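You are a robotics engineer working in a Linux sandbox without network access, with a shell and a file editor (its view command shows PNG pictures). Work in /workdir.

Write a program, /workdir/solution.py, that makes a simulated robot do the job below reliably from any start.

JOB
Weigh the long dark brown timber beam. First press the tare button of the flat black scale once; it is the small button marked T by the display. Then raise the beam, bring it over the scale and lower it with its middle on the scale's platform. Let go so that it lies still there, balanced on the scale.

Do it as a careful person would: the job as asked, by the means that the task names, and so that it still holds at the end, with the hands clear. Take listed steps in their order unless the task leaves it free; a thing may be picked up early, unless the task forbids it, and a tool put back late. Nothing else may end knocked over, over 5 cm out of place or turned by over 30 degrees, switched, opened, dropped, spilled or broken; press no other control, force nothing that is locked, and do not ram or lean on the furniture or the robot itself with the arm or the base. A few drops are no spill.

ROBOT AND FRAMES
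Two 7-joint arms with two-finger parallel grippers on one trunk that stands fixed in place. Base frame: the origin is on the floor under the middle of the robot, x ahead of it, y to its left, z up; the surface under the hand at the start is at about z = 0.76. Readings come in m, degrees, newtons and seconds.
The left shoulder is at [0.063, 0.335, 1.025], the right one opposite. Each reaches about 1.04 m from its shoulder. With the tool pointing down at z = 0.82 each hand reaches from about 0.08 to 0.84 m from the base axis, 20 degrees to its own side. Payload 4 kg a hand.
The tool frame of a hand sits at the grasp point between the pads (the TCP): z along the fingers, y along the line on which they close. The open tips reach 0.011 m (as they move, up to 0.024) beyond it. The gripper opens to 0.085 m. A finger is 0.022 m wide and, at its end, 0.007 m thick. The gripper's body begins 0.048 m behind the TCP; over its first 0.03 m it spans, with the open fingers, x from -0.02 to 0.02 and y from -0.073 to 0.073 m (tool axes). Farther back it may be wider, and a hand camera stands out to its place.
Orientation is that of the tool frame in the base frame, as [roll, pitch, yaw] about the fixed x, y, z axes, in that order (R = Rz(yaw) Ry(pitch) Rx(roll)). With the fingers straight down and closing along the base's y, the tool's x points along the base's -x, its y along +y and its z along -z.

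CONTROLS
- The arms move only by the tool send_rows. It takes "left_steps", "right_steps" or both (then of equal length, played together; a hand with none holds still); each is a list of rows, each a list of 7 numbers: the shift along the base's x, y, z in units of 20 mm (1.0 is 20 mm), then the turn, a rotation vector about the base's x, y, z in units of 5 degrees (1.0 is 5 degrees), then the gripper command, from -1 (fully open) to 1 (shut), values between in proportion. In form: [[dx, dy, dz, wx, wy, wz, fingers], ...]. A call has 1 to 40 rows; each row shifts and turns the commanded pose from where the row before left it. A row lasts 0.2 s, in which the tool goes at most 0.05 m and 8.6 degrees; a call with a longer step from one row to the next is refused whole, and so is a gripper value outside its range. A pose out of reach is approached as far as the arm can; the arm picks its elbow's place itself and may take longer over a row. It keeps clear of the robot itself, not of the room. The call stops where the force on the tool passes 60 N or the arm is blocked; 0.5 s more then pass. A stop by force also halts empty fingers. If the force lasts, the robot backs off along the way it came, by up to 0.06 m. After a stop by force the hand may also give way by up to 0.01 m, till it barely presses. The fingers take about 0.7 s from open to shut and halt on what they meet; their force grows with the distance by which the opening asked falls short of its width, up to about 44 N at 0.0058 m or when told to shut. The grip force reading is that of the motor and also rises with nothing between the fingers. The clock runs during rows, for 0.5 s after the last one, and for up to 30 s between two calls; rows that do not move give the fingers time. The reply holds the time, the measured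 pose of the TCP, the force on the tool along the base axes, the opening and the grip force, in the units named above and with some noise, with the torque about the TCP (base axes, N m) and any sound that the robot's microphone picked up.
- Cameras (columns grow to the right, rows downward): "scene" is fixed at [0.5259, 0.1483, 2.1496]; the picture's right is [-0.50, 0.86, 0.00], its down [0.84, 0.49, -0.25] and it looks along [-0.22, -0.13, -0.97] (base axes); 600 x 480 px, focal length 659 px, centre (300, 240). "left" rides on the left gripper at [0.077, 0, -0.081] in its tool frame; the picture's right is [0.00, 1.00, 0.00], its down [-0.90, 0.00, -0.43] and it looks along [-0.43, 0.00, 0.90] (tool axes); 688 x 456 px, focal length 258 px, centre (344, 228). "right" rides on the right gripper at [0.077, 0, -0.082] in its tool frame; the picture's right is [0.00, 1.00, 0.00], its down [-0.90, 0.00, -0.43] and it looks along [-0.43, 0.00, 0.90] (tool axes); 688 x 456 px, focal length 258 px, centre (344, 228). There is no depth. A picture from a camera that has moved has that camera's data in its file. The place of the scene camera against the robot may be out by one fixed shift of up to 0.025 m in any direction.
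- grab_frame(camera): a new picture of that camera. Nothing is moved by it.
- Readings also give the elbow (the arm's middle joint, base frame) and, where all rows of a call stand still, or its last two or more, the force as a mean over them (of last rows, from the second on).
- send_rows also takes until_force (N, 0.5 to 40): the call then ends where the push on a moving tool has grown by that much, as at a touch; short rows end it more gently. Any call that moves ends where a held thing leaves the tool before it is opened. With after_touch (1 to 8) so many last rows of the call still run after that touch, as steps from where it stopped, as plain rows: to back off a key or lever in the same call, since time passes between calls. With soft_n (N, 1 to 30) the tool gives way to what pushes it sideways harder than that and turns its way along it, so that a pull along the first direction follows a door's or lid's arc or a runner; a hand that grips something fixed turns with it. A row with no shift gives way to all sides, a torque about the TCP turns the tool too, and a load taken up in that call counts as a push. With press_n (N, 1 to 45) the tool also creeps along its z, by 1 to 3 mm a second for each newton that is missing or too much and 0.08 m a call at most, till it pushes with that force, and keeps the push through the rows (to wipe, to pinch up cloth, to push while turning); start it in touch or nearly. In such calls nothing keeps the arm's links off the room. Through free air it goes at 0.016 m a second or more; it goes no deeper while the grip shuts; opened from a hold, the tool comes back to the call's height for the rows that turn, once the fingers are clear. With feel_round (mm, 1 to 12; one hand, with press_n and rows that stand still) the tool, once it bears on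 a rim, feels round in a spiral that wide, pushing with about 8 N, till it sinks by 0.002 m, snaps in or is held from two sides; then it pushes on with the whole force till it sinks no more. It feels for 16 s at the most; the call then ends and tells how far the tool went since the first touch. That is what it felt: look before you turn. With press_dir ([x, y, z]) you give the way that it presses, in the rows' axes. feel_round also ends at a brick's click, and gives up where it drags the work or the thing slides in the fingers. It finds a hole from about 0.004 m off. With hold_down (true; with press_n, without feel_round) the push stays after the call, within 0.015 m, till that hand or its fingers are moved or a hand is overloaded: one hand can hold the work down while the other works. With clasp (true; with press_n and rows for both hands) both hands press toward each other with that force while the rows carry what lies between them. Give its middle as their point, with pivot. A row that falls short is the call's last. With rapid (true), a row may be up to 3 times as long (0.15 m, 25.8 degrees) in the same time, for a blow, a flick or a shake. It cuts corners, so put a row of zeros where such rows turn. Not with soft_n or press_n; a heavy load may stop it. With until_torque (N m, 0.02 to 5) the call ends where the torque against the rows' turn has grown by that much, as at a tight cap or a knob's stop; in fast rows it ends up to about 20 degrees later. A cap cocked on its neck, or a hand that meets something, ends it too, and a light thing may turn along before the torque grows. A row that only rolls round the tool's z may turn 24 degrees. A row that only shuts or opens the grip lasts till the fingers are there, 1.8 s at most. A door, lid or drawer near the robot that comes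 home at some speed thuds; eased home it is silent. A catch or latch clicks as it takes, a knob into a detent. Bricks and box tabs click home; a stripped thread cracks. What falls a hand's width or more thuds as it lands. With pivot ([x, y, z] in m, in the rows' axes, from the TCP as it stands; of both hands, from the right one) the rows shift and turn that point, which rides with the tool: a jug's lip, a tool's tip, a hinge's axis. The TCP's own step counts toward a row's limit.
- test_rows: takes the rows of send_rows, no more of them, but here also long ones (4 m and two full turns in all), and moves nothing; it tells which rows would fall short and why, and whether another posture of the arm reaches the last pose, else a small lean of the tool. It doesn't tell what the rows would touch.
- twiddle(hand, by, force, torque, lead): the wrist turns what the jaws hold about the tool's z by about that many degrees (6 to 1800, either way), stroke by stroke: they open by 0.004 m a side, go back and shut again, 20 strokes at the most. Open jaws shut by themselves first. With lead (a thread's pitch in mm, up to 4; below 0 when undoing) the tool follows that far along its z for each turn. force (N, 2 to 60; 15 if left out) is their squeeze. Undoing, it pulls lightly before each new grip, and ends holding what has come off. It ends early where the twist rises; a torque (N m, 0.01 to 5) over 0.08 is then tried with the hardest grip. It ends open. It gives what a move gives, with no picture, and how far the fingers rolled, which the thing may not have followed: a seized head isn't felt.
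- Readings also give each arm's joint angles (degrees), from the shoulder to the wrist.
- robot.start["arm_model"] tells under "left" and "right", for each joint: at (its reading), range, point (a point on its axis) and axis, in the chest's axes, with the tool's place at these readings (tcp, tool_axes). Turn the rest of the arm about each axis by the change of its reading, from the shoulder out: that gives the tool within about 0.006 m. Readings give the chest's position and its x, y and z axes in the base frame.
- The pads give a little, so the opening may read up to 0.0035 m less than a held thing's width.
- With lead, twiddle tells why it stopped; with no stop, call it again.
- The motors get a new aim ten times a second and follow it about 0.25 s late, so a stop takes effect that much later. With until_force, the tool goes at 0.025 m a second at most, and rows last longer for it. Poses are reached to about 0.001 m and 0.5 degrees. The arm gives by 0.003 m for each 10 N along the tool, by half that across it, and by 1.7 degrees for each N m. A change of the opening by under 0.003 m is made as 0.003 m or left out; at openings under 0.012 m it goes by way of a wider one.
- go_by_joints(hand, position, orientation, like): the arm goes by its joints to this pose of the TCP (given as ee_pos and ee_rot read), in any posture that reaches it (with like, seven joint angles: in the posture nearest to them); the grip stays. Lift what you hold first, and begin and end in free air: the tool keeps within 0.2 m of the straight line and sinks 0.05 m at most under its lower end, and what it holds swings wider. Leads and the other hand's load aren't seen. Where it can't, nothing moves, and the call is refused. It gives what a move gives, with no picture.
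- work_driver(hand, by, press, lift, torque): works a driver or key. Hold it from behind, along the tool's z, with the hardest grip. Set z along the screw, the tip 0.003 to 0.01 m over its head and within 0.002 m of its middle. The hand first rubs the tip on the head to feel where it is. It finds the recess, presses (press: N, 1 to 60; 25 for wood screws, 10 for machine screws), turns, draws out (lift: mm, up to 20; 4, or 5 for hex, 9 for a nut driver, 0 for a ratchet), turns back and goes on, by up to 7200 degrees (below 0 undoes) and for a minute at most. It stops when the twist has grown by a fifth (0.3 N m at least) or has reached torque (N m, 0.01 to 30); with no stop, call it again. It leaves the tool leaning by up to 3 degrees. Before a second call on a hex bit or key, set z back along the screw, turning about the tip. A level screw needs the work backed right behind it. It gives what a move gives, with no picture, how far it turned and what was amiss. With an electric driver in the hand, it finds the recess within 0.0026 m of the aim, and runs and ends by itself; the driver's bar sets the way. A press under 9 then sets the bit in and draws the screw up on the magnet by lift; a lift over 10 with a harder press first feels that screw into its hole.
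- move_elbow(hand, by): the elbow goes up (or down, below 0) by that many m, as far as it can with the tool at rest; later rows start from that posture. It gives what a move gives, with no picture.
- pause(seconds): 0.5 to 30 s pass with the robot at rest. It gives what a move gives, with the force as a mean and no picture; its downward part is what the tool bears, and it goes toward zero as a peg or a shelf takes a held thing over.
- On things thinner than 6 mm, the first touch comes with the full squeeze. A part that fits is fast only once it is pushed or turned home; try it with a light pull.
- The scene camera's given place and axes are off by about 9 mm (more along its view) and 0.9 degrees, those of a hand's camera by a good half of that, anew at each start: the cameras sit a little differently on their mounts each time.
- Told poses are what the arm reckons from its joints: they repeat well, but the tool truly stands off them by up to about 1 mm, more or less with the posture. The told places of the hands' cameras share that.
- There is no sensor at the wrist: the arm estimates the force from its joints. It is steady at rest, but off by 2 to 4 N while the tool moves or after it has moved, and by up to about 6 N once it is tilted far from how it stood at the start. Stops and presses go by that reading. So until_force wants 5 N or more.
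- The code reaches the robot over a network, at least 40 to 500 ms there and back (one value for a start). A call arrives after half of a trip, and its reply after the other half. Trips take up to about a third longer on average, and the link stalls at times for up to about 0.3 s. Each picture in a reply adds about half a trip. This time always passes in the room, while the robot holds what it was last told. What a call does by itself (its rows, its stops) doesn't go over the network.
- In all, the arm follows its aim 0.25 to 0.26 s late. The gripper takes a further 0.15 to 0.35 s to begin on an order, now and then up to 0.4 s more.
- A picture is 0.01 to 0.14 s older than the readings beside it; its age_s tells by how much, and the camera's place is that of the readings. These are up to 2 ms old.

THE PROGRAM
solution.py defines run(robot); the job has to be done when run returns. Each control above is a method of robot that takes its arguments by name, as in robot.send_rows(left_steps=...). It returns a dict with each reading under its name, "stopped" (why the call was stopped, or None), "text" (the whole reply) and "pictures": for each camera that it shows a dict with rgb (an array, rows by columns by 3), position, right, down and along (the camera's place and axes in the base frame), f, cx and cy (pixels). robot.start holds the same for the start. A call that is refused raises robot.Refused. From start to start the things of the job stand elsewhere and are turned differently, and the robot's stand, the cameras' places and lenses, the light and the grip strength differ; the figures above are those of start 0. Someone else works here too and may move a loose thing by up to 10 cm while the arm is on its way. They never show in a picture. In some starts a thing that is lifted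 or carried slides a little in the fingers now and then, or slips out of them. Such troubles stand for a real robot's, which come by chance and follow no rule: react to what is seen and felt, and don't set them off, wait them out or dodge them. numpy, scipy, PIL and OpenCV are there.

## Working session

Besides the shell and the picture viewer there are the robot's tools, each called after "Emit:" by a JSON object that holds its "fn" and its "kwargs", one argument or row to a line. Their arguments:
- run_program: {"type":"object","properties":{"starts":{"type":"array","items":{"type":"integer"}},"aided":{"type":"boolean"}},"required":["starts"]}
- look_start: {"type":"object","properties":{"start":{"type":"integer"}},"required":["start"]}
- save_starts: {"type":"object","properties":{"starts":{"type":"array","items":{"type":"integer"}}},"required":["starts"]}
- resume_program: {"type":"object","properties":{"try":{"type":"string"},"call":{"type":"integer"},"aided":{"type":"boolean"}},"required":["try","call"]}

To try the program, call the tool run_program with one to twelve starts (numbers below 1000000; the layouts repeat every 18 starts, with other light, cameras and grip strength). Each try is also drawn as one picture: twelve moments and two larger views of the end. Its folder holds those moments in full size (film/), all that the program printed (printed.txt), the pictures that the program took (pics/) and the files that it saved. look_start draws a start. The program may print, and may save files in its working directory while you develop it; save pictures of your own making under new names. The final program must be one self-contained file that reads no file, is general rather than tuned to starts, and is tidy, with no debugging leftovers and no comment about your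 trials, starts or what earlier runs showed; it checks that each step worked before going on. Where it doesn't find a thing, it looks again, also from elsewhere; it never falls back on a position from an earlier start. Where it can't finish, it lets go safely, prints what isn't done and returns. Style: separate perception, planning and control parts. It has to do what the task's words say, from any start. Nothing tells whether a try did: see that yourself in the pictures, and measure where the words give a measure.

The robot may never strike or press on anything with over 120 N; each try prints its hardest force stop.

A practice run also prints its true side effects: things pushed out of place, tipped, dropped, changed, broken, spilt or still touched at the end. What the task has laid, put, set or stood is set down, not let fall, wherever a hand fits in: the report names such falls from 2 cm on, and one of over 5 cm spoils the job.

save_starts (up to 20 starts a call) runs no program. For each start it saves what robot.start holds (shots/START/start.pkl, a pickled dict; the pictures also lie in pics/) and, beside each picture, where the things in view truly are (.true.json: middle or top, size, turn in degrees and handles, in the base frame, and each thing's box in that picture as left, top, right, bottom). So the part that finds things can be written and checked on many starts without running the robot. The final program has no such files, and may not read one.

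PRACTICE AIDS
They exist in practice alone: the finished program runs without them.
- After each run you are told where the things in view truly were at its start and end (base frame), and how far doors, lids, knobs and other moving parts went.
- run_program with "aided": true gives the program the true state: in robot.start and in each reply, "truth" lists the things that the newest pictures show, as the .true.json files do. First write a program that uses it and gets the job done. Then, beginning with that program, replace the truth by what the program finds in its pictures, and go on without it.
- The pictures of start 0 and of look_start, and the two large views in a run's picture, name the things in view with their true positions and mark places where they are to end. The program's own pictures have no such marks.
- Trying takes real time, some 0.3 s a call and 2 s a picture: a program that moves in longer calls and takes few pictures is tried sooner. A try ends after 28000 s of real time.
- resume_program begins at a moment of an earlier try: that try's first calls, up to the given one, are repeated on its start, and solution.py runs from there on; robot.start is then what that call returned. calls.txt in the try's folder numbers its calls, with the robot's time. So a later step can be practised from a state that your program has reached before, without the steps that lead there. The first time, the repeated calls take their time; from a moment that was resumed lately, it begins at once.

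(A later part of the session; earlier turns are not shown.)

Emit:
{"fn": "run_program", "kwargs": {
  "starts": [6,11,12,15,17,19,20,21,22,24],
  "aided": true
}}

```text
start 6: the program ran to its end; ended at 84 s after 61 calls; force stops 0; side effects: none; picture: runs/007_start6/film.png
truly, at the start (base frame, m): kitchen scale tare button middle [0.334, -0.275, 0.779], slid to -0.0 (shut 0.0, open 0.002); timber batten middle [0.436, 0.264, 0.78], turned 109.0 degrees; kitchen scale pan top [0.438, -0.22, 0.778], turned -90.0 degrees; tester switch middle [0.602, -0.2, 0.806], turned to -24.0 degrees (shut -24.0, open 24.0); lead tester middle [0.635, -0.26, 0.779], turned 90.0 degrees; pliers middle [0.649, -0.522, 0.768], turned -178.0 degrees; kitchen scale middle [0.42, -0.22, 0.769], turned -90.0 degrees; green wire middle [0.677, 0.202, 0.77], turned to -0.0 degrees (shut -75.0, open 75.0); red wire middle [0.787, 0.237, 0.812], turned to 0.0 degrees (shut -75.0, open 75.0); pliable wiring lead middle [0.823, 0.121, 0.798], turned 168.0 degrees; stiff wiring lead middle [0.812, 0.179, 0.805], turned 89.0 degrees; red reject tray middle [0.82, -0.29, 0.782], turned 94.0 degrees; stiff wiring lead middle [0.855, 0.121, 0.791], turned 95.0 degrees; stiff wiring lead middle [0.865, 0.117, 0.799], turned 90.0 degrees; stiff wiring lead middle [0.839, 0.062, 0.776], turned 90.0 degrees
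truly, at the end (base frame, m): kitchen scale tare button middle [0.334, -0.275, 0.779], slid to -0.0 (shut 0.0, open 0.002); timber batten middle [0.437, -0.221, 0.798], turned 90.0 degrees; kitchen scale pan top [0.438, -0.22, 0.778], turned -90.0 degrees; kitchen scale middle [0.42, -0.22, 0.769], turned -90.0 degrees; tester switch middle [0.602, -0.2, 0.806], turned to -24.0 degrees (shut -24.0, open 24.0); lead tester middle [0.635, -0.26, 0.779], turned 90.0 degrees; pliers middle [0.649, -0.522, 0.768], turned -178.0 degrees
truly, parts that move: kitchen scale tare button slides from 0 (shut) to 2 (open) mm: -0 at the start, -0 to 2 on the way, -0 at the end; tester switch turns from -24 (shut) to 24 (open) degrees: -24 at the start, -24 to -24 on the way, -24 at the end; green wire turns from -75 (shut) to 75 (open) degrees: -0 at the start, -0 to -0 on the way, -0 at the end; red wire turns from -75 (shut) to 75 (open) degrees: 0 at the start, 0 to 0 on the way, 0 at the end; black wire turns from -75 (shut) to 75 (open) degrees: -0 at the start, -0 to -0 on the way, -0 at the end; green wire turns from -75 (shut) to 75 (open) degrees: -0 at the start, -0 to -0 on the way, -0 at the end; green wire turns from -75 (shut) to 75 (open) degrees: 0 at the start, 0 to 0 on the way, 0 at the end; green wire turns from -75 (shut) to 75 (open) degrees: 0 at the start, 0 to 0 on the way, 0 at the end
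Done: the scale is tared and the beam lies on its platform.

start 11: the program ran to its end; ended at 99 s after 82 calls; force stops 0; side effects: none; picture: runs/007_start11/film.png
truly, at the start (base frame, m): kitchen scale tare button middle [0.434, -0.275, 0.779], slid to -0.0 (shut 0.0, open 0.002); timber batten middle [0.454, 0.337, 0.78], turned -89.0 degrees; kitchen scale pan top [0.538, -0.22, 0.778], turned -90.0 degrees; kitchen scale middle [0.52, -0.22, 0.769], turned -90.0 degrees; tester switch middle [0.702, -0.2, 0.806], turned to -24.0 degrees (shut -24.0, open 24.0); green wire middle [0.777, 0.202, 0.77], turned to -0.0 degrees (shut -75.0, open 75.0); black wire middle [0.778, 0.203, 0.764], turned to -0.0 degrees (shut -75.0, open 75.0); red wire middle [0.78, 0.202, 0.763], turned to 0.0 degrees (shut -75.0, open 75.0); lead tester middle [0.735, -0.26, 0.779], turned 90.0 degrees; black wire middle [0.854, 0.228, 0.802], turned to 0.0 degrees (shut -75.0, open 75.0); black wire middle [0.886, 0.229, 0.815], turned to 0.0 degrees (shut -75.0, open 75.0); red wire middle [0.887, 0.237, 0.812], turned to 0.0 degrees (shut -75.0, open 75.0); soldered lead middle [0.757, 0.409, 0.772], turned 90.0 degrees; soldered lead middle [0.779, 0.399, 0.771], turned 90.0 degrees; pliable wiring lead middle [0.923, 0.121, 0.798], turned 168.0 degrees; stiff wiring lead middle [0.912, 0.179, 0.805], turned 89.0 degrees
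truly, at the end (base frame, m): kitchen scale tare button middle [0.434, -0.275, 0.779], slid to -0.0 (shut 0.0, open 0.002); timber batten middle [0.54, -0.221, 0.798], turned -90.0 degrees; kitchen scale pan top [0.538, -0.22, 0.778], turned -90.0 degrees; kitchen scale middle [0.52, -0.22, 0.769], turned -90.0 degrees; tester switch middle [0.702, -0.2, 0.806], turned to -24.0 degrees (shut -24.0, open 24.0); lead tester middle [0.735, -0.26, 0.779], turned 90.0 degrees; pliers middle [0.749, -0.522, 0.768], turned -178.0 degrees
truly, parts that move: kitchen scale tare button slides from 0 (shut) to 2 (open) mm: -0 at the start, -0 to 2 on the way, -0 at the end; tester switch turns from -24 (shut) to 24 (open) degrees: -24 at the start, -24 to -24 on the way, -24 at the end; green wire turns from -75 (shut) to 75 (open) degrees: -0 at the start, -0 to -0 on the way, -0 at the end; black wire turns from -75 (shut) to 75 (open) degrees: -0 at the start, -0 to -0 on the way, -0 at the end; red wire turns from -75 (shut) to 75 (open) degrees: 0 at the start, 0 to 0 on the way, 0 at the end; black wire turns from -75 (shut) to 75 (open) degrees: 0 at the start, 0 to 0 on the way, 0 at the end; black wire turns from -75 (shut) to 75 (open) degrees: 0 at the start, 0 to 0 on the way, 0 at the end; red wire turns from -75 (shut) to 75 (open) degrees: 0 at the start, 0 to 0 on the way, 0 at the end
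Weighing: the beam has slid too far in the fingers.
Done: the scale is tared and the beam lies on its platform.

start 12: the program ran to its end; ended at 74 s after 64 calls; force stops 0; side effects: none; picture: runs/007_start12/film.png
truly, at the start (base frame, m): kitchen scale tare button middle [0.334, -0.275, 0.779], slid to -0.0 (shut 0.0, open 0.002); timber batten middle [0.501, 0.321, 0.78], turned -85.0 degrees; kitchen scale pan top [0.438, -0.22, 0.778], turned -90.0 degrees; kitchen scale middle [0.42, -0.22, 0.769], turned -90.0 degrees; tester switch middle [0.602, -0.2, 0.806], turned to -24.0 degrees (shut -24.0, open 24.0); lead tester middle [0.635, -0.26, 0.779], turned 90.0 degrees; green wire middle [0.677, 0.202, 0.77], turned to -0.0 degrees (shut -75.0, open 75.0); black wire middle [0.678, 0.203, 0.764], turned to -0.0 degrees (shut -75.0, open 75.0); red wire middle [0.68, 0.202, 0.763], turned to 0.0 degrees (shut -75.0, open 75.0); green wire middle [0.702, 0.191, 0.771], turned to 0.0 degrees (shut -75.0, open 75.0); red wire middle [0.753, 0.219, 0.802], turned to -0.0 degrees (shut -75.0, open 75.0); green wire middle [0.752, 0.224, 0.802], turned to 0.0 degrees (shut -75.0, open 75.0); black wire middle [0.754, 0.228, 0.802], turned to 0.0 degrees (shut -75.0, open 75.0); black wire middle [0.786, 0.229, 0.815], turned to 0.0 degrees (shut -75.0, open 75.0); red wire middle [0.787, 0.237, 0.812], turned to 0.0 degrees (shut -75.0, open 75.0); stiff wiring lead middle [0.812, 0.179, 0.805], turned 89.0 degrees
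truly, at the end (base frame, m): kitchen scale tare button middle [0.334, -0.275, 0.779], slid to -0.0 (shut 0.0, open 0.002); timber batten middle [0.439, -0.224, 0.798], turned -90.0 degrees; kitchen scale pan top [0.438, -0.22, 0.778], turned -90.0 degrees; kitchen scale middle [0.42, -0.22, 0.769], turned -90.0 degrees; tester switch middle [0.602, -0.2, 0.806], turned to -24.0 degrees (shut -24.0, open 24.0); lead tester middle [0.635, -0.26, 0.779], turned 90.0 degrees; pliers middle [0.649, -0.522, 0.768], turned -178.0 degrees
truly, parts that move: kitchen scale tare button slides from 0 (shut) to 2 (open) mm: -0 at the start, -0 to 2 on the way, -0 at the end; tester switch turns from -24 (shut) to 24 (open) degrees: -24 at the start, -24 to -24 on the way, -24 at the end; green wire turns from -75 (shut) to 75 (open) degrees: -0 at the start, -0 to -0 on the way, -0 at the end; black wire turns from -75 (shut) to 75 (open) degrees: -0 at the start, -0 to -0 on the way, -0 at the end; red wire turns from -75 (shut) to 75 (open) degrees: 0 at the start, 0 to 0 on the way, 0 at the end; green wire turns from -75 (shut) to 75 (open) degrees: 0 at the start, 0 to 0 on the way, 0 at the end; red wire turns from -75 (shut) to 75 (open) degrees: -0 at the start, -0 to -0 on the way, -0 at the end; green wire turns from -75 (shut) to 75 (open) degrees: 0 at the start, 0 to 0 on the way, 0 at the end
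Done: the scale is tared and the beam lies on its platform.

start 15: the program ran to its end; ended at 79 s after 61 calls; force stops 0; side effects: none; picture: runs/007_start15/film.png
truly, at the start (base frame, m): kitchen scale tare button middle [0.434, -0.275, 0.779], slid to -0.0 (shut 0.0, open 0.002); timber batten middle [0.525, 0.324, 0.78], turned 84.0 degrees; kitchen scale pan top [0.538, -0.22, 0.778], turned -90.0 degrees; kitchen scale middle [0.52, -0.22, 0.769], turned -90.0 degrees; tester switch middle [0.702, -0.2, 0.806], turned to -24.0 degrees (shut -24.0, open 24.0); lead tester middle [0.735, -0.26, 0.779], turned 90.0 degrees; green wire middle [0.777, 0.202, 0.77], turned to -0.0 degrees (shut -75.0, open 75.0); black wire middle [0.778, 0.203, 0.764], turned to -0.0 degrees (shut -75.0, open 75.0); red wire middle [0.78, 0.202, 0.763], turned to 0.0 degrees (shut -75.0, open 75.0); green wire middle [0.802, 0.191, 0.771], turned to 0.0 degrees (shut -75.0, open 75.0); soldered lead middle [0.757, 0.409, 0.772], turned 90.0 degrees; soldered lead middle [0.779, 0.399, 0.771], turned 90.0 degrees; pliers middle [0.749, -0.522, 0.768], turned -178.0 degrees
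truly, at the end (base frame, m): kitchen scale tare button middle [0.434, -0.275, 0.779], slid to -0.0 (shut 0.0, open 0.002); timber batten middle [0.537, -0.22, 0.798], turned 90.0 degrees; kitchen scale pan top [0.538, -0.22, 0.778], turned -90.0 degrees; kitchen scale middle [0.52, -0.22, 0.769], turned -90.0 degrees; tester switch middle [0.702, -0.2, 0.806], turned to -24.0 degrees (shut -24.0, open 24.0); lead tester middle [0.735, -0.26, 0.779], turned 90.0 degrees; pliers middle [0.749, -0.522, 0.768], turned -178.0 degrees
truly, parts that move: kitchen scale tare button slides from 0 (shut) to 2 (open) mm: -0 at the start, -0 to 2 on the way, -0 at the end; tester switch turns from -24 (shut) to 24 (open) degrees: -24 at the start, -24 to -24 on the way, -24 at the end; green wire turns from -75 (shut) to 75 (open) degrees: -0 at the start, -0 to -0 on the way, -0 at the end; black wire turns from -75 (shut) to 75 (open) degrees: -0 at the start, -0 to -0 on the way, -0 at the end; red wire turns from -75 (shut) to 75 (open) degrees: 0 at the start, 0 to 0 on the way, 0 at the end; green wire turns from -75 (shut) to 75 (open) degrees: 0 at the start, 0 to 0 on the way, 0 at the end; green wire turns from -75 (shut) to 75 (open) degrees: 0 at the start, 0 to 0 on the way, 0 at the end; black wire turns from -75 (shut) to 75 (open) degrees: 0 at the start, 0 to 0 on the way, 0 at the end
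Done: the scale is tared and the beam lies on its platform.

start 17: the program ran to its end; ended at 79 s after 63 calls; force stops 0; side effects: none; picture: runs/007_start17/film.png
truly, at the start (base frame, m): kitchen scale tare button middle [0.334, -0.275, 0.779], slid to -0.0 (shut 0.0, open 0.002); timber batten middle [0.399, 0.183, 0.78], turned -85.0 degrees; kitchen scale pan top [0.438, -0.22, 0.778], turned -90.0 degrees; kitchen scale middle [0.42, -0.22, 0.769], turned -90.0 degrees; tester switch middle [0.602, -0.2, 0.806], turned to -24.0 degrees (shut -24.0, open 24.0); lead tester middle [0.635, -0.26, 0.779], turned 90.0 degrees; pliers middle [0.649, -0.522, 0.768], turned -178.0 degrees; green wire middle [0.677, 0.202, 0.77], turned to -0.0 degrees (shut -75.0, open 75.0); green wire middle [0.702, 0.191, 0.771], turned to 0.0 degrees (shut -75.0, open 75.0); black wire middle [0.678, 0.203, 0.764], turned to -0.0 degrees (shut -75.0, open 75.0); red wire middle [0.68, 0.202, 0.763], turned to 0.0 degrees (shut -75.0, open 75.0); red wire middle [0.704, 0.191, 0.765], turned to -4.0 degrees (shut -75.0, open 75.0); pliable wiring lead middle [0.823, 0.121, 0.798], turned 168.0 degrees; stiff wiring lead middle [0.812, 0.179, 0.805], turned 89.0 degrees; red reject tray middle [0.82, -0.29, 0.782], turned 94.0 degrees; stiff wiring lead middle [0.855, 0.121, 0.791], turned 95.0 degrees
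truly, at the end (base frame, m): kitchen scale tare button middle [0.334, -0.275, 0.779], slid to -0.0 (shut 0.0, open 0.002); timber batten middle [0.439, -0.222, 0.798], turned -90.0 degrees; kitchen scale pan top [0.438, -0.22, 0.778], turned -90.0 degrees; kitchen scale middle [0.42, -0.22, 0.769], turned -90.0 degrees; tester switch middle [0.602, -0.2, 0.806], turned to -24.0 degrees (shut -24.0, open 24.0); lead tester middle [0.635, -0.26, 0.779], turned 90.0 degrees; pliers middle [0.649, -0.522, 0.768], turned -178.0 degrees
truly, parts that move: kitchen scale tare button slides from 0 (shut) to 2 (open) mm: -0 at the start, -0 to 2 on the way, -0 at the end; tester switch turns from -24 (shut) to 24 (open) degrees: -24 at the start, -24 to -24 on the way, -24 at the end; green wire turns from -75 (shut) to 75 (open) degrees: -0 at the start, -0 to -0 on the way, -0 at the end; green wire turns from -75 (shut) to 75 (open) degrees: 0 at the start, 0 to 0 on the way, 0 at the end; black wire turns from -75 (shut) to 75 (open) degrees: -0 at the start, -0 to -0 on the way, -0 at the end; red wire turns from -75 (shut) to 75 (open) degrees: 0 at the start, 0 to 0 on the way, 0 at the end; red wire turns from -75 (shut) to 75 (open) degrees: -4 at the start, -4 to -4 on the way, -4 at the end; green wire turns from -75 (shut) to 75 (open) degrees: 0 at the start, 0 to 0 on the way, 0 at the end
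Done: the scale is tared and the beam lies on its platform.

start 19: the program ran to its end; ended at 74 s after 60 calls; force stops 0; side effects: none; picture: runs/007_start19/film.png
truly, at the start (base frame, m): kitchen scale tare button middle [0.384, -0.275, 0.779], slid to -0.0 (shut 0.0, open 0.002); timber batten middle [0.473, 0.337, 0.78], turned 59.0 degrees; kitchen scale pan top [0.488, -0.22, 0.778], turned -90.0 degrees; kitchen scale middle [0.47, -0.22, 0.769], turned -90.0 degrees; tester switch middle [0.652, -0.2, 0.806], turned to -24.0 degrees (shut -24.0, open 24.0); lead tester middle [0.685, -0.26, 0.779], turned 90.0 degrees
truly, at the end (base frame, m): kitchen scale tare button middle [0.384, -0.275, 0.779], slid to -0.0 (shut 0.0, open 0.002); timber batten middle [0.487, -0.219, 0.798], turned 90.0 degrees; kitchen scale pan top [0.488, -0.22, 0.778], turned -90.0 degrees; kitchen scale middle [0.47, -0.22, 0.769], turned -90.0 degrees; tester switch middle [0.652, -0.2, 0.806], turned to -24.0 degrees (shut -24.0, open 24.0); lead tester middle [0.685, -0.26, 0.779], turned 90.0 degrees; pliers middle [0.699, -0.522, 0.768], turned -178.0 degrees
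truly, parts that move: kitchen scale tare button slides from 0 (shut) to 2 (open) mm: -0 at the start, -0 to 2 on the way, -0 at the end; tester switch turns from -24 (shut) to 24 (open) degrees: -24 at the start, -24 to -24 on the way, -24 at the end; green wire turns from -75 (shut) to 75 (open) degrees: -0 at the start, -0 to -0 on the way, -0 at the end; green wire turns from -75 (shut) to 75 (open) degrees: 0 at the start, 0 to 0 on the way, 0 at the end; green wire turns from -75 (shut) to 75 (open) degrees: 0 at the start, 0 to 0 on the way, 0 at the end; black wire turns from -75 (shut) to 75 (open) degrees: 0 at the start, 0 to 0 on the way, -0 at the end; red wire turns from -75 (shut) to 75 (open) degrees: -0 at the start, -0 to -0 on the way, 0 at the end; black wire turns from -75 (shut) to 75 (open) degrees: 0 at the start, 0 to 0 on the way, 0 at the end
Done: the scale is tared and the beam lies on its platform.

start 20: the program ran to its end; ended at 78 s after 57 calls; force stops 0; side effects: none; picture: runs/007_start20/film.png
truly, at the start (base frame, m): kitchen scale tare button middle [0.334, -0.225, 0.779], slid to -0.0 (shut 0.0, open 0.002); timber batten middle [0.431, 0.191, 0.78], turned -86.0 degrees; kitchen scale pan top [0.438, -0.17, 0.778], turned -90.0 degrees; kitchen scale middle [0.42, -0.17, 0.769], turned -90.0 degrees; tester switch middle [0.602, -0.15, 0.806], turned to -24.0 degrees (shut -24.0, open 24.0); lead tester middle [0.635, -0.21, 0.779], turned 90.0 degrees; pliers middle [0.649, -0.472, 0.768], turned -178.0 degrees; red reject tray middle [0.82, -0.24, 0.782], turned 94.0 degrees
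truly, at the end (base frame, m): kitchen scale tare button middle [0.334, -0.225, 0.779], slid to -0.0 (shut 0.0, open 0.002); timber batten middle [0.44, -0.17, 0.798], turned -90.0 degrees; kitchen scale pan top [0.438, -0.17, 0.778], turned -90.0 degrees; kitchen scale middle [0.42, -0.17, 0.769], turned -90.0 degrees; tester switch middle [0.602, -0.15, 0.806], turned to -24.0 degrees (shut -24.0, open 24.0); lead tester middle [0.635, -0.21, 0.779], turned 90.0 degrees; pliers middle [0.649, -0.472, 0.768], turned -178.0 degrees
truly, parts that move: kitchen scale tare button slides from 0 (shut) to 2 (open) mm: -0 at the start, -0 to 2 on the way, -0 at the end; tester switch turns from -24 (shut) to 24 (open) degrees: -24 at the start, -24 to -24 on the way, -24 at the end; green wire turns from -75 (shut) to 75 (open) degrees: -0 at the start, -0 to -0 on the way, -0 at the end; red wire turns from -75 (shut) to 75 (open) degrees: 0 at the start, 0 to 0 on the way, 0 at the end; green wire turns from -75 (shut) to 75 (open) degrees: 0 at the start, 0 to 0 on the way, 0 at the end; green wire turns from -75 (shut) to 75 (open) degrees: -0 at the start, -0 to -0 on the way, -0 at the end; black wire turns from -75 (shut) to 75 (open) degrees: -0 at the start, -0 to -0 on the way, -0 at the end; black wire turns from -75 (shut) to 75 (open) degrees: -0 at the start, -0 to -0 on the way, -0 at the end
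Done: the scale is tared and the beam lies on its platform.

start 21: the program ran to its end; ended at 113 s after 77 calls; force stops 0; side effects: none; picture: runs/007_start21/film.png
truly, at the start (base frame, m): kitchen scale tare button middle [0.384, -0.275, 0.779], slid to -0.0 (shut 0.0, open 0.002); timber batten middle [0.506, 0.258, 0.78], turned 115.0 degrees; kitchen scale pan top [0.488, -0.22, 0.778], turned -90.0 degrees; kitchen scale middle [0.47, -0.22, 0.769], turned -90.0 degrees; green wire middle [0.727, 0.202, 0.77], turned to -0.0 degrees (shut -75.0, open 75.0); tester switch middle [0.652, -0.2, 0.806], turned to -24.0 degrees (shut -24.0, open 24.0); green wire middle [0.802, 0.224, 0.802], turned to 0.0 degrees (shut -75.0, open 75.0); black wire middle [0.836, 0.229, 0.815], turned to 0.0 degrees (shut -75.0, open 75.0); lead tester middle [0.685, -0.26, 0.779], turned 90.0 degrees; red wire middle [0.837, 0.237, 0.812], turned to 0.0 degrees (shut -75.0, open 75.0); pliable wiring lead middle [0.873, 0.121, 0.798], turned 168.0 degrees; stiff wiring lead middle [0.862, 0.179, 0.805], turned 89.0 degrees; soldered lead middle [0.707, 0.409, 0.772], turned 90.0 degrees; soldered lead middle [0.729, 0.399, 0.771], turned 90.0 degrees; soldered lead middle [0.747, 0.405, 0.777], turned 91.0 degrees; stiff wiring lead middle [0.905, 0.121, 0.791], turned 95.0 degrees
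truly, at the end (base frame, m): kitchen scale tare button middle [0.384, -0.275, 0.779], slid to -0.0 (shut 0.0, open 0.002); timber batten middle [0.487, -0.224, 0.798], turned 90.0 degrees; kitchen scale pan top [0.488, -0.22, 0.778], turned -90.0 degrees; kitchen scale middle [0.47, -0.22, 0.769], turned -90.0 degrees; tester switch middle [0.652, -0.2, 0.806], turned to -24.0 degrees (shut -24.0, open 24.0); lead tester middle [0.685, -0.26, 0.779], turned 90.0 degrees; pliers middle [0.699, -0.522, 0.768], turned -178.0 degrees
truly, parts that move: kitchen scale tare button slides from 0 (shut) to 2 (open) mm: -0 at the start, -0 to 2 on the way, -0 at the end; green wire turns from -75 (shut) to 75 (open) degrees: -0 at the start, -0 to -0 on the way, -0 at the end; tester switch turns from -24 (shut) to 24 (open) degrees: -24 at the start, -24 to -24 on the way, -24 at the end; green wire turns from -75 (shut) to 75 (open) degrees: 0 at the start, 0 to 0 on the way, 0 at the end; black wire turns from -75 (shut) to 75 (open) degrees: 0 at the start, 0 to 0 on the way, -0 at the end; red wire turns from -75 (shut) to 75 (open) degrees: 0 at the start, 0 to 0 on the way, 0 at the end; green wire turns from -75 (shut) to 75 (open) degrees: 0 at the start, 0 to 0 on the way, 0 at the end; red wire turns from -75 (shut) to 75 (open) degrees: -0 at the start, -0 to -0 on the way, -0 at the end
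Weighing: the beam slipped out of the fingers.
Done: the scale is tared and the beam lies on its platform.

start 22: the program ran to its end; ended at 92 s after 63 calls; force stops 0; side effects: none; picture: runs/007_start22/film.png
truly, at the start (base frame, m): kitchen scale tare button middle [0.384, -0.275, 0.779], slid to -0.0 (shut 0.0, open 0.002); timber batten middle [0.502, 0.151, 0.78], turned 103.0 degrees; kitchen scale pan top [0.488, -0.22, 0.778], turned -90.0 degrees; pliers middle [0.699, -0.522, 0.768], turned -178.0 degrees; lead tester middle [0.685, -0.26, 0.779], turned 90.0 degrees; tester switch middle [0.652, -0.2, 0.806], turned to -24.0 degrees (shut -24.0, open 24.0); kitchen scale middle [0.47, -0.22, 0.769], turned -90.0 degrees; red reject tray middle [0.87, -0.29, 0.782], turned 94.0 degrees; black wire middle [0.836, 0.229, 0.815], turned to 0.0 degrees (shut -75.0, open 75.0)
truly, at the end (base frame, m): kitchen scale tare button middle [0.384, -0.275, 0.779], slid to -0.0 (shut 0.0, open 0.002); timber batten middle [0.488, -0.22, 0.798], turned 90.0 degrees; kitchen scale pan top [0.488, -0.22, 0.778], turned -90.0 degrees; kitchen scale middle [0.47, -0.22, 0.769], turned -90.0 degrees; tester switch middle [0.652, -0.2, 0.806], turned to -24.0 degrees (shut -24.0, open 24.0); lead tester middle [0.685, -0.26, 0.779], turned 90.0 degrees; pliers middle [0.699, -0.522, 0.768], turned -178.0 degrees
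truly, parts that move: kitchen scale tare button slides from 0 (shut) to 2 (open) mm: -0 at the start, -0 to 2 on the way, -0 at the end; tester switch turns from -24 (shut) to 24 (open) degrees: -24 at the start, -24 to -24 on the way, -24 at the end; black wire turns from -75 (shut) to 75 (open) degrees: 0 at the start, 0 to 0 on the way, -0 at the end; green wire turns from -75 (shut) to 75 (open) degrees: -0 at the start, -0 to -0 on the way, -0 at the end; black wire turns from -75 (shut) to 75 (open) degrees: -0 at the start, -0 to -0 on the way, -0 at the end; red wire turns from -75 (shut) to 75 (open) degrees: 0 at the start, 0 to 0 on the way, 0 at the end; green wire turns from -75 (shut) to 75 (open) degrees: 0 at the start, 0 to 0 on the way, 0 at the end; red wire turns from -75 (shut) to 75 (open) degrees: -0 at the start, -0 to -0 on the way, -0 at the end
Done: the scale is tared and the beam lies on its platform.

start 24: the program ran to its end; ended at 73 s after 60 calls; force stops 0; side effects: none; picture: runs/007_start24/film.png
truly, at the start (base frame, m): kitchen scale tare button middle [0.334, -0.275, 0.779], slid to -0.0 (shut 0.0, open 0.002); timber batten middle [0.436, 0.264, 0.78], turned 109.0 degrees; kitchen scale pan top [0.438, -0.22, 0.778], turned -90.0 degrees; green wire middle [0.677, 0.202, 0.77], turned to -0.0 degrees (shut -75.0, open 75.0); red wire middle [0.68, 0.202, 0.763], turned to 0.0 degrees (shut -75.0, open 75.0); kitchen scale middle [0.42, -0.22, 0.769], turned -90.0 degrees; green wire middle [0.752, 0.224, 0.802], turned to 0.0 degrees (shut -75.0, open 75.0); black wire middle [0.754, 0.228, 0.802], turned to 0.0 degrees (shut -75.0, open 75.0); tester switch middle [0.602, -0.2, 0.806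], turned to -24.0 degrees (shut -24.0, open 24.0); black wire middle [0.786, 0.229, 0.815], turned to 0.0 degrees (shut -75.0, open 75.0); red wire middle [0.787, 0.237, 0.812], turned to 0.0 degrees (shut -75.0, open 75.0); lead tester middle [0.635, -0.26, 0.779], turned 90.0 degrees; soldered lead middle [0.657, 0.409, 0.772], turned 90.0 degrees; stiff wiring lead middle [0.812, 0.179, 0.805], turned 89.0 degrees; soldered lead middle [0.679, 0.399, 0.771], turned 90.0 degrees; pliable wiring lead middle [0.823, 0.121, 0.798], turned 168.0 degrees
truly, at the end (base frame, m): kitchen scale tare button middle [0.334, -0.275, 0.779], slid to -0.0 (shut 0.0, open 0.002); timber batten middle [0.438, -0.216, 0.798], turned 90.0 degrees; kitchen scale pan top [0.438, -0.22, 0.778], turned -90.0 degrees; kitchen scale middle [0.42, -0.22, 0.769], turned -90.0 degrees; tester switch middle [0.602, -0.2, 0.806], turned to -24.0 degrees (shut -24.0, open 24.0); lead tester middle [0.635, -0.26, 0.779], turned 90.0 degrees; pliers middle [0.649, -0.522, 0.768], turned -178.0 degrees
truly, parts that move: kitchen scale tare button slides from 0 (shut) to 2 (open) mm: -0 at the start, -0 to 2 on the way, -0 at the end; green wire turns from -75 (shut) to 75 (open) degrees: -0 at the start, -0 to -0 on the way, -0 at the end; red wire turns from -75 (shut) to 75 (open) degrees: 0 at the start, 0 to 0 on the way, 0 at the end; green wire turns from -75 (shut) to 75 (open) degrees: 0 at the start, 0 to 0 on the way, 0 at the end; black wire turns from -75 (shut) to 75 (open) degrees: 0 at the start, 0 to 0 on the way, 0 at the end; tester switch turns from -24 (shut) to 24 (open) degrees: -24 at the start, -24 to -24 on the way, -24 at the end; black wire turns from -75 (shut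) to 75 (open) degrees: 0 at the start, 0 to 0 on the way, 0 at the end; red wire turns from -75 (shut) to 75 (open) degrees: 0 at the start, 0 to 0 on the way, 0 at the end
Done: the scale is tared and the beam lies on its platform.
```

```bash
cd /workdir && python3 dev/summ.py 'runs/006_*' 'runs/007_*'; awk '/gap 0.06/{f=1} f' runs/007_start11/dbg.txt | cut -c1-170 | head -75
```

```text
006_start0 t=85.8 click@24.3
006_start5 t=116.3 click@21.9; SLIP@47.6 [0.3658, 0.1504, 0.8284]; SLIP@48.2 [0.366, 0.1504, 0.8321]; SLIP@69.0 [0.3602, 0.1506, 0.828]; SLIP@69.6 [0.3602, 0.1506, 0.8322]
007_start11 t=98.8 click@21.4
007_start12 t=74.1 click@20.7
007_start15 t=79.0 click@21.3
007_start17 t=79.0 click@24.7
007_start19 t=73.8 click@19.6
007_start20 t=77.7 click@24.6
007_start21 t=112.6 click@24.9; SLIP@56.1 [0.5036, 0.2598, 0.8287]
007_start22 t=91.8 click@32.8
007_start24 t=73.0 click@21.1
007_start6 t=83.6 click@23.8
send 45.0 l [0.4535, 0.3412, 0.7872] Fz 2.3 gap 0.0621 [-31  41 -19 112 -15  36 118]
    next_waypoint [0.4535 0.3409 0.8203] y90.7 p-0.0
send 46.1 l [0.4541, 0.3405, 0.8276] Fz -8.0 gap 0.0621 [-31  36 -18 111 -16  42 117]
look left ([0.454, 0.337, 0.82], -89.0, 0) ([0.52, -0.22, 0.769], -90.0, 0)
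look right ([0.454, 0.337, 0.82], -89.0, 0) ([0.52, -0.22, 0.769], -90.0, 0)
    track_beam [0.4529 0.3403 0.8182] y90.6 p-0.4 sup 1.00 n 44 d 20.0
    track_beam None
    find_beam None
    track_scale None
    track_scale [ 0.5205 -0.2213  0.7708] y-0.2 p0.0 sup 0.71 n 137 d 0.6
    next_waypoint [0.5398 0.1386 0.8203] y89.8 p-0.0
send 49.9 l [0.5401, 0.1387, 0.8282] Fz -7.9 gap 0.0621 [ -2  42 -16  97 -18  40  93]
look left ([0.54, 0.135, 0.821], -90.0, 1) ([0.52, -0.22, 0.769], -90.0, 0)
look right ([0.54, 0.135, 0.821], -90.0, 1) ([0.52, -0.22, 0.769], -90.0, 0)
    track_beam [0.5393 0.1384 0.8189] y90.1 p0.1 sup 1.00 n 44 d 20.0
    track_beam [0.5421 0.1449 0.8204] y90.0 p0.2 sup 1.00 n 134 d 6.4
    track_scale None
    track_scale [ 0.5205 -0.2211  0.771 ] y-0.2 p0.0 sup 0.73 n 142 d 0.6
    next_waypoint [ 0.5391 -0.0414  0.8203] y89.8 p-0.0
send 53.3 l [0.5401, -0.0401, 0.8294] Fz -7.5 gap 0.0621 [ 20  47 -13  84 -16  40  73]
look left ([0.54, -0.044, 0.816], -90.0, 0) ([0.52, -0.22, 0.769], -90.0, 0)
look right ([0.54, -0.044, 0.816], -90.0, 0) ([0.52, -0.22, 0.769], -90.0, 0)
    track_beam [ 0.5395 -0.0406  0.8138] y89.6 p0.4 sup 1.00 n 46 d 20.0
    track_beam [ 0.5426 -0.0668  0.8122] y90.2 p0.0 sup 0.61 n 95 d 3.9
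    track_scale [ 0.5218 -0.2203  0.7661] y1.6 p-0.0 sup 0.70 n 40 d 0.6
    next_waypoint [ 0.5393 -0.0668  0.8203] y89.6 p-0.0
send 54.3 l [0.54, -0.0407, 0.8363] Fz -8.0 gap 0.0621 [ 21  46 -13  83 -15  42  72]
look left ([0.54, -0.044, 0.823], -90.0, 0) ([0.52, -0.22, 0.769], -90.0, 0)
look right ([0.54, -0.044, 0.823], -90.0, 0) ([0.52, -0.22, 0.769], -90.0, 0)
    track_beam [ 0.5394 -0.0673  0.8204] y89.6 p-0.0 sup 1.00 n 48 d 20.0
    track_beam [ 0.542  -0.0705  0.82  ] y90.2 p-0.1 sup 0.63 n 98 d 3.8
    track_scale [ 0.5218 -0.2197  0.7661] y1.6 p-0.0 sup 0.73 n 43 d 0.6
    next_waypoint [ 0.5398 -0.2192  0.8203] y91.6 p-0.0
send 57.1 l [0.5392, -0.1897, 0.8358] Fz -8.7 gap 0.0621 [ 37  55  -6  62 -14  49  56]
look left ([0.54, -0.193, 0.816], -88.0, 0) ([0.52, -0.22, 0.769], -90.0, 0)
look right ([0.54, -0.193, 0.816], -88.0, 0) ([0.52, -0.22, 0.769], -90.0, 0)
    track_beam [ 0.5396 -0.2192  0.8146] y91.6 p-0.9 sup 1.00 n 50 d 20.0
    track_beam [ 0.5449 -0.2139  0.8147] y90.9 p-0.8 sup 0.70 n 108 d 4.2
    track_scale [ 0.5206 -0.2175  0.7663] y-0.1 p-0.0 sup 1.00 n 87 d 0.3
paus 58.4 l [0.5392, -0.1896, 0.8363] Fz -8.2 gap 0.0621 [ 37  55  -6  62 -14  49  56]
paus 58.4 r [0.5295, -0.4586, 1.0881] Fz 1.0 gap 0.0852 [-57  49 -79  60  27 100 172]
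send 60.9 l [0.5394, -0.1901, 0.8172] Fz -5.8 gap 0.0621 [ 37  57  -7  63 -14  47  57] stopped in row 10 (left hand): the force on the tool changed by as much as was aske
send 62.1 l [0.5393, -0.1901, 0.8172] Fz -5.5 gap 0.0621 [ 37  57  -7  63 -14  47  57]
send 63.4 l [0.5394, -0.1901, 0.8172] Fz -3.0 gap 0.0621 [ 37  57  -7  63 -14  47  57]
send 65.0 l [0.5393, -0.1899, 0.8175] Fz -1.4 gap 0.0852 [ 37  57  -7  63 -14  47  57]
send 66.7 l [0.5394, -0.1896, 0.9052] Fz -1.4 gap 0.0852 [ 38  51  -6  57 -13  57  53]
send 70.7 l [0.4487, 0.2697, 1.1204] Fz -0.4 gap 0.0852 [ -8  12 -22  80   5  88 166]
look left ([0.54, -0.193, 0.798], -88.0, 0) ([0.52, -0.22, 0.769], -90.0, 0)
look right ([0.54, -0.193, 0.798], -88.0, 0) ([0.52, -0.22, 0.769], -90.0, 0)
    find_beam [ 0.5518 -0.2013  0.7802] y93.7 p-2.3 sup 0.82 n 181 d 4.2
    find_beam [ 0.5424 -0.1877  0.7931] y92.1 p-1.4 sup 0.84 n 255 d 1.3
    track_scale [ 0.5206 -0.2176  0.7704] y-0.1 p-0.0 sup 0.81 n 116 d 0.6
    settled [ 0.5424 -0.1877  0.7983] y92.1 p-0.0
send 75.0 l [0.5436, -0.2184, 0.9977] Fz -1.8 gap 0.0852 [ 38  50  -9  43 -11  69  48]
look left ([0.54, -0.193, 0.798], -88.0, 0) ([0.52, -0.22, 0.769], -90.0, 0)
    track_beam [ 0.5406 -0.188   0.7981] y91.7 p-0.6 sup 0.87 n 176 d 2.9
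    settled [ 0.5406 -0.188   0.7983] y91.7 p-0.0
    lean_to_reach 20
send 76.5 l [0.5407, -0.1885, 0.8693] Fz 0.9 gap 0.0852 [ 38  54  -7  58 -11  55  53]
look left ([0.54, -0.193, 0.798], -88.0, 0) ([0.52, -0.22, 0.769], -90.0, 0)
    track_beam [ 0.5388 -0.188   0.7966] y91.7 p-0.5 sup 0.88 n 104 d 20.0
    settled [ 0.5388 -0.188   0.7983] y91.7 p-0.0
send 77.5 l [0.539, -0.1881, 0.8486] Fz -0.2 gap 0.0852 [ 38  55  -7  60 -11  52  52]
send 81.1 l [0.5386, -0.1878, 0.8062] Fz 0.2 gap 0.0852 [ 37  58  -8  61 -11  48  54]
send 82.9 l [0.5388, -0.187, 0.8063] Fz -0.3 gap 0.0621 [ 37  58  -8  62 -11  48  54]
    next_waypoint [ 0.5388 -0.188   0.8203] y91.7 p-0.0
send 84.0 l [0.538, -0.1876, 0.8275] Fz -7.9 gap 0.0621 [ 37  56  -8  61 -10  50  53]
look left ([0.538, -0.193, 0.819], -88.0, 0) ([0.52, -0.22, 0.769], -90.0, 0)
look right ([0.539, -0.193, 0.819], -88.0, 0) ([0.52, -0.22, 0.769], -90.0, 0)
    track_beam [ 0.5373 -0.1885  0.8177] y91.7 p-0.7 sup 1.00 n 44 d 20.0
    track_beam [ 0.5438 -0.1889  0.8175] y90.9 p-0.6 sup 0.84 n 118 d 1.2
    track_scale [ 0.5203 -0.2176  0.7666] y-0.1 p-0.0 sup 1.00 n 86 d 0.3
    next_waypoint [ 0.5383 -0.2176  0.8203] y89.9 p-0.0
send 86.0 l [0.5406, -0.2159, 0.8313] Fz -7.2 gap 0.0621 [ 39  59  -8  54 -10  54  53]
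look left ([0.54, -0.222, 0.823], -90.0, 1) ([0.52, -0.22, 0.769], -90.0, 0)
```

```bash
cd /workdir && cat > dev/far.py <<'EOF'
import sys, re, glob, ast, numpy as np
rows=[]
for d in sorted(sum([glob.glob(a) for a in sys.argv[1:]], [])):
    L = open(d + "/dbg.txt").read().split("\n")
    for i,l in enumerate(L):
        if l.startswith("look right") and L[i-1].startswith("look left") and "track_beam [" in L[i+1]:
            T = [ast.literal_eval(x) for x in re.findall(r"\(\[.*?\)", l+L[i-1])]
            b=[x for x in T if abs(x[0][2]-0.769)>0.002]; s=[x for x in T if abs(x[0][2]-0.769)<0.002]
            if not b or not s: continue
            for m in L[i+2:i+4]:
                if "_beam [" in m:
                    p=np.array(re.search(r"\[(.*?)\]",m).group(1).split(),float)
                    sup,n,dd=re.search(r"sup (\S+) n (\d+) d (\S+)",m).groups()
                    rows.append((b[0][0][1]-s[0][0][1], (p[1]-b[0][0][1])*1000,(p[0]-b[0][0][0])*1000,float(sup),float(dd),d[5:])); break
rows.sort()
for r in rows:
    if r[0]<0.3: print("dy %.3f err %5.1f %5.1f sup %.2f d %.1f %s"%r)
EOF
python3 dev/far.py 'runs/006_*' 'runs/007_*'; head -32 runs/007_start22/dbg.txt | cut -c1-190
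```

```text
dy -0.015 err  -2.2  -0.1 sup 0.94 d 0.9 006_start0
dy -0.012 err   0.4   3.9 sup 0.90 d 0.8 007_start20
dy -0.011 err   0.0  -1.6 sup 0.96 d 0.9 006_start5
dy -0.011 err   2.1   1.4 sup 0.81 d 0.9 007_start6
dy -0.010 err  -3.0   1.7 sup 0.80 d 0.9 007_start24
dy -0.004 err   2.2   4.7 sup 0.92 d 0.9 007_start12
dy -0.004 err   2.3  -0.5 sup 0.85 d 0.9 007_start21
dy -0.004 err   2.3   4.3 sup 0.92 d 0.9 007_start12
dy -0.002 err   1.9   1.3 sup 0.75 d 0.9 007_start6
dy -0.002 err   2.7   2.7 sup 0.89 d 0.9 007_start17
dy -0.002 err   3.5   4.3 sup 0.92 d 0.9 007_start11
dy -0.001 err   0.2   2.7 sup 0.79 d 0.9 007_start15
dy 0.000 err   0.5   6.6 sup 0.89 d 1.0 007_start22
dy 0.000 err   0.8   4.9 sup 0.85 d 0.9 007_start20
dy 0.000 err   1.2  -0.8 sup 0.92 d 0.9 006_start5
dy 0.001 err  -0.7   1.7 sup 0.89 d 0.9 007_start19
dy 0.001 err  -0.6   0.9 sup 0.96 d 0.9 006_start0
dy 0.004 err  -1.6   0.9 sup 0.77 d 1.0 007_start24
dy 0.019 err   0.1   1.7 sup 0.83 d 1.2 007_start19
dy 0.023 err   2.2   2.1 sup 0.77 d 1.2 007_start15
dy 0.023 err   3.3   4.8 sup 0.96 d 1.2 007_start12
dy 0.027 err -20.9   4.9 sup 0.70 d 4.2 007_start11
dy 0.027 err   4.1   4.8 sup 0.84 d 1.2 007_start11
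dy 0.028 err   3.9   3.5 sup 0.83 d 1.1 007_start17
dy 0.086 err   1.1   8.0 sup 0.60 d 2.2 007_start22
dy 0.170 err -23.5  -1.8 sup 0.52 d 3.5 007_start19
dy 0.170 err   7.2  -4.2 sup 0.71 d 4.0 006_start0
dy 0.174 err -27.8  -0.4 sup 0.51 d 3.7 007_start15
dy 0.175 err   6.4  -3.8 sup 0.66 d 4.2 006_start5
dy 0.176 err -26.5   2.0 sup 0.63 d 3.8 007_start11
dy 0.176 err -24.8   3.8 sup 0.62 d 3.8 007_start12
dy 0.176 err -22.8   2.6 sup 0.61 d 3.9 007_start11
dy 0.178 err   7.6   1.3 sup 0.52 d 4.8 007_start6
dy 0.178 err   7.1   3.1 sup 0.59 d 4.2 007_start20
dy 0.179 err -26.6   0.1 sup 0.56 d 3.8 007_start17
dy 0.183 err   5.9   5.3 sup 0.59 d 4.7 007_start22
send 2.4 l [0.4502, 0.2699, 1.1205] Fz 1.8 gap 0.0851 [ -2  12 -14  80   3  89 169]
send 2.4 r [0.4194, -0.25, 1.0802] Fz 1.0 gap 0.0851 [  69   14   72   93  -14   82 -176]
send 3.4 r [0.4196, -0.2499, 1.0803] Fz 1.3 gap 0.0851 [  70   15   74   93  -14   83 -174]
look right ([0.502, 0.151, 0.78], 103.0, 0) ([0.47, -0.22, 0.769], -90.0, 0)
    mount_error [-0.0003 -0.0015  0.0012]
    find_scale [ 0.4735 -0.2207  0.7694] y-0.0 p-0.0 sup 1.00 n 194 d 0.6
send 6.5 r [0.3876, -0.2762, 0.9008] Fz 1.4 gap 0.0851 [  64   30   77  121  -36   57 -147]
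look right ([0.502, 0.151, 0.78], 103.0, 0) ([0.47, -0.22, 0.769], -90.0, 0)
    mount_error [-0.0004 -0.0015  0.0012]
    track_scale [ 0.4719 -0.2207  0.7698] y-0.0 p-0.0 sup 0.91 n 147 d 0.5
    find_button [ 0.3854 -0.2752  0.7818]
send 9.2 r [0.3878, -0.2761, 0.9011] Fz 1.7 gap 0.0 [  64   30   77  121  -36   57 -148]
send 10.4 r [0.3853, -0.2751, 0.8509] Fz 2.1 gap 0.0 [  58   35   69  126  -44   50 -141]
look right ([0.502, 0.151, 0.78], 103.0, 0) ([0.47, -0.22, 0.769], -90.0, 0)
    track_scale [ 0.4702 -0.2238  0.7727] y0.0 p-0.0 sup 0.74 n 69 d 0.6
    find_button [ 0.3833 -0.2749  0.7847]
send 12.0 r [0.3829, -0.2752, 0.8355] Fz 1.2 gap 0.0 [  56   36   66  127  -47   48 -138]
send 14.4 r [0.3837, -0.2749, 0.8134] Fz 1.0 gap 0.0 [  53   39   62  128  -52   45 -134]
paus 15.8 l [0.4503, 0.2696, 1.1203] Fz 0.7 gap 0.0851 [ -2  12 -14  80   3  89 168]
paus 15.8 r [0.3838, -0.2748, 0.8136] Fz 0.9 gap 0.0 [  53   39   62  128  -52   45 -134]
send 17.2 r [0.3837, -0.2746, 0.8127] Fz 1.1 gap 0.0 [  53   39   62  128  -52   45 -134]
send 18.6 r [0.3836, -0.2747, 0.8117] Fz 0.7 gap 0.0 [  52   39   62  128  -52   44 -134]
send 20.0 r [0.3836, -0.2746, 0.8106] Fz 0.7 gap 0.0 [  52   39   62  128  -52   44 -134]
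send 21.4 r [0.3837, -0.2746, 0.8098] Fz 1.2 gap 0.0 [  52   39   62  128  -53   44 -134]
send 22.9 r [0.3838, -0.2745, 0.8089] Fz 1.1 gap 0.0 [  52   39   62  128  -53   44 -134]
send 24.3 r [0.3838, -0.2745, 0.8078] Fz 1.2 gap 0.0 [  52   39   61  128  -53   44 -133]
send 25.7 r [0.3837, -0.2747, 0.8068] Fz 1.8 gap 0.0 [  52   39   61  128  -53   44 -133]
send 27.1 r [0.3835, -0.2745, 0.8058] Fz 2.3 gap 0.0 [  52   40   61  129  -53   44 -133]
send 28.5 r [0.3838, -0.2745, 0.8049] Fz 1.9 gap 0.0 [  52   40   61  129  -54   44 -133]
send 29.9 r [0.3838, -0.2743, 0.8043] Fz 2.4 gap 0.0 [  52   40   61  129  -54   44 -133]
send 31.4 r [0.3837, -0.2744, 0.8037] Fz 2.7 gap 0.0 [  52   40   60  129  -54   44 -133]
send 32.8 r [0.3838, -0.2744, 0.8024] Fz 3.9 gap 0.0 [  51   40   60  129  -54   43 -132] heard: click
```

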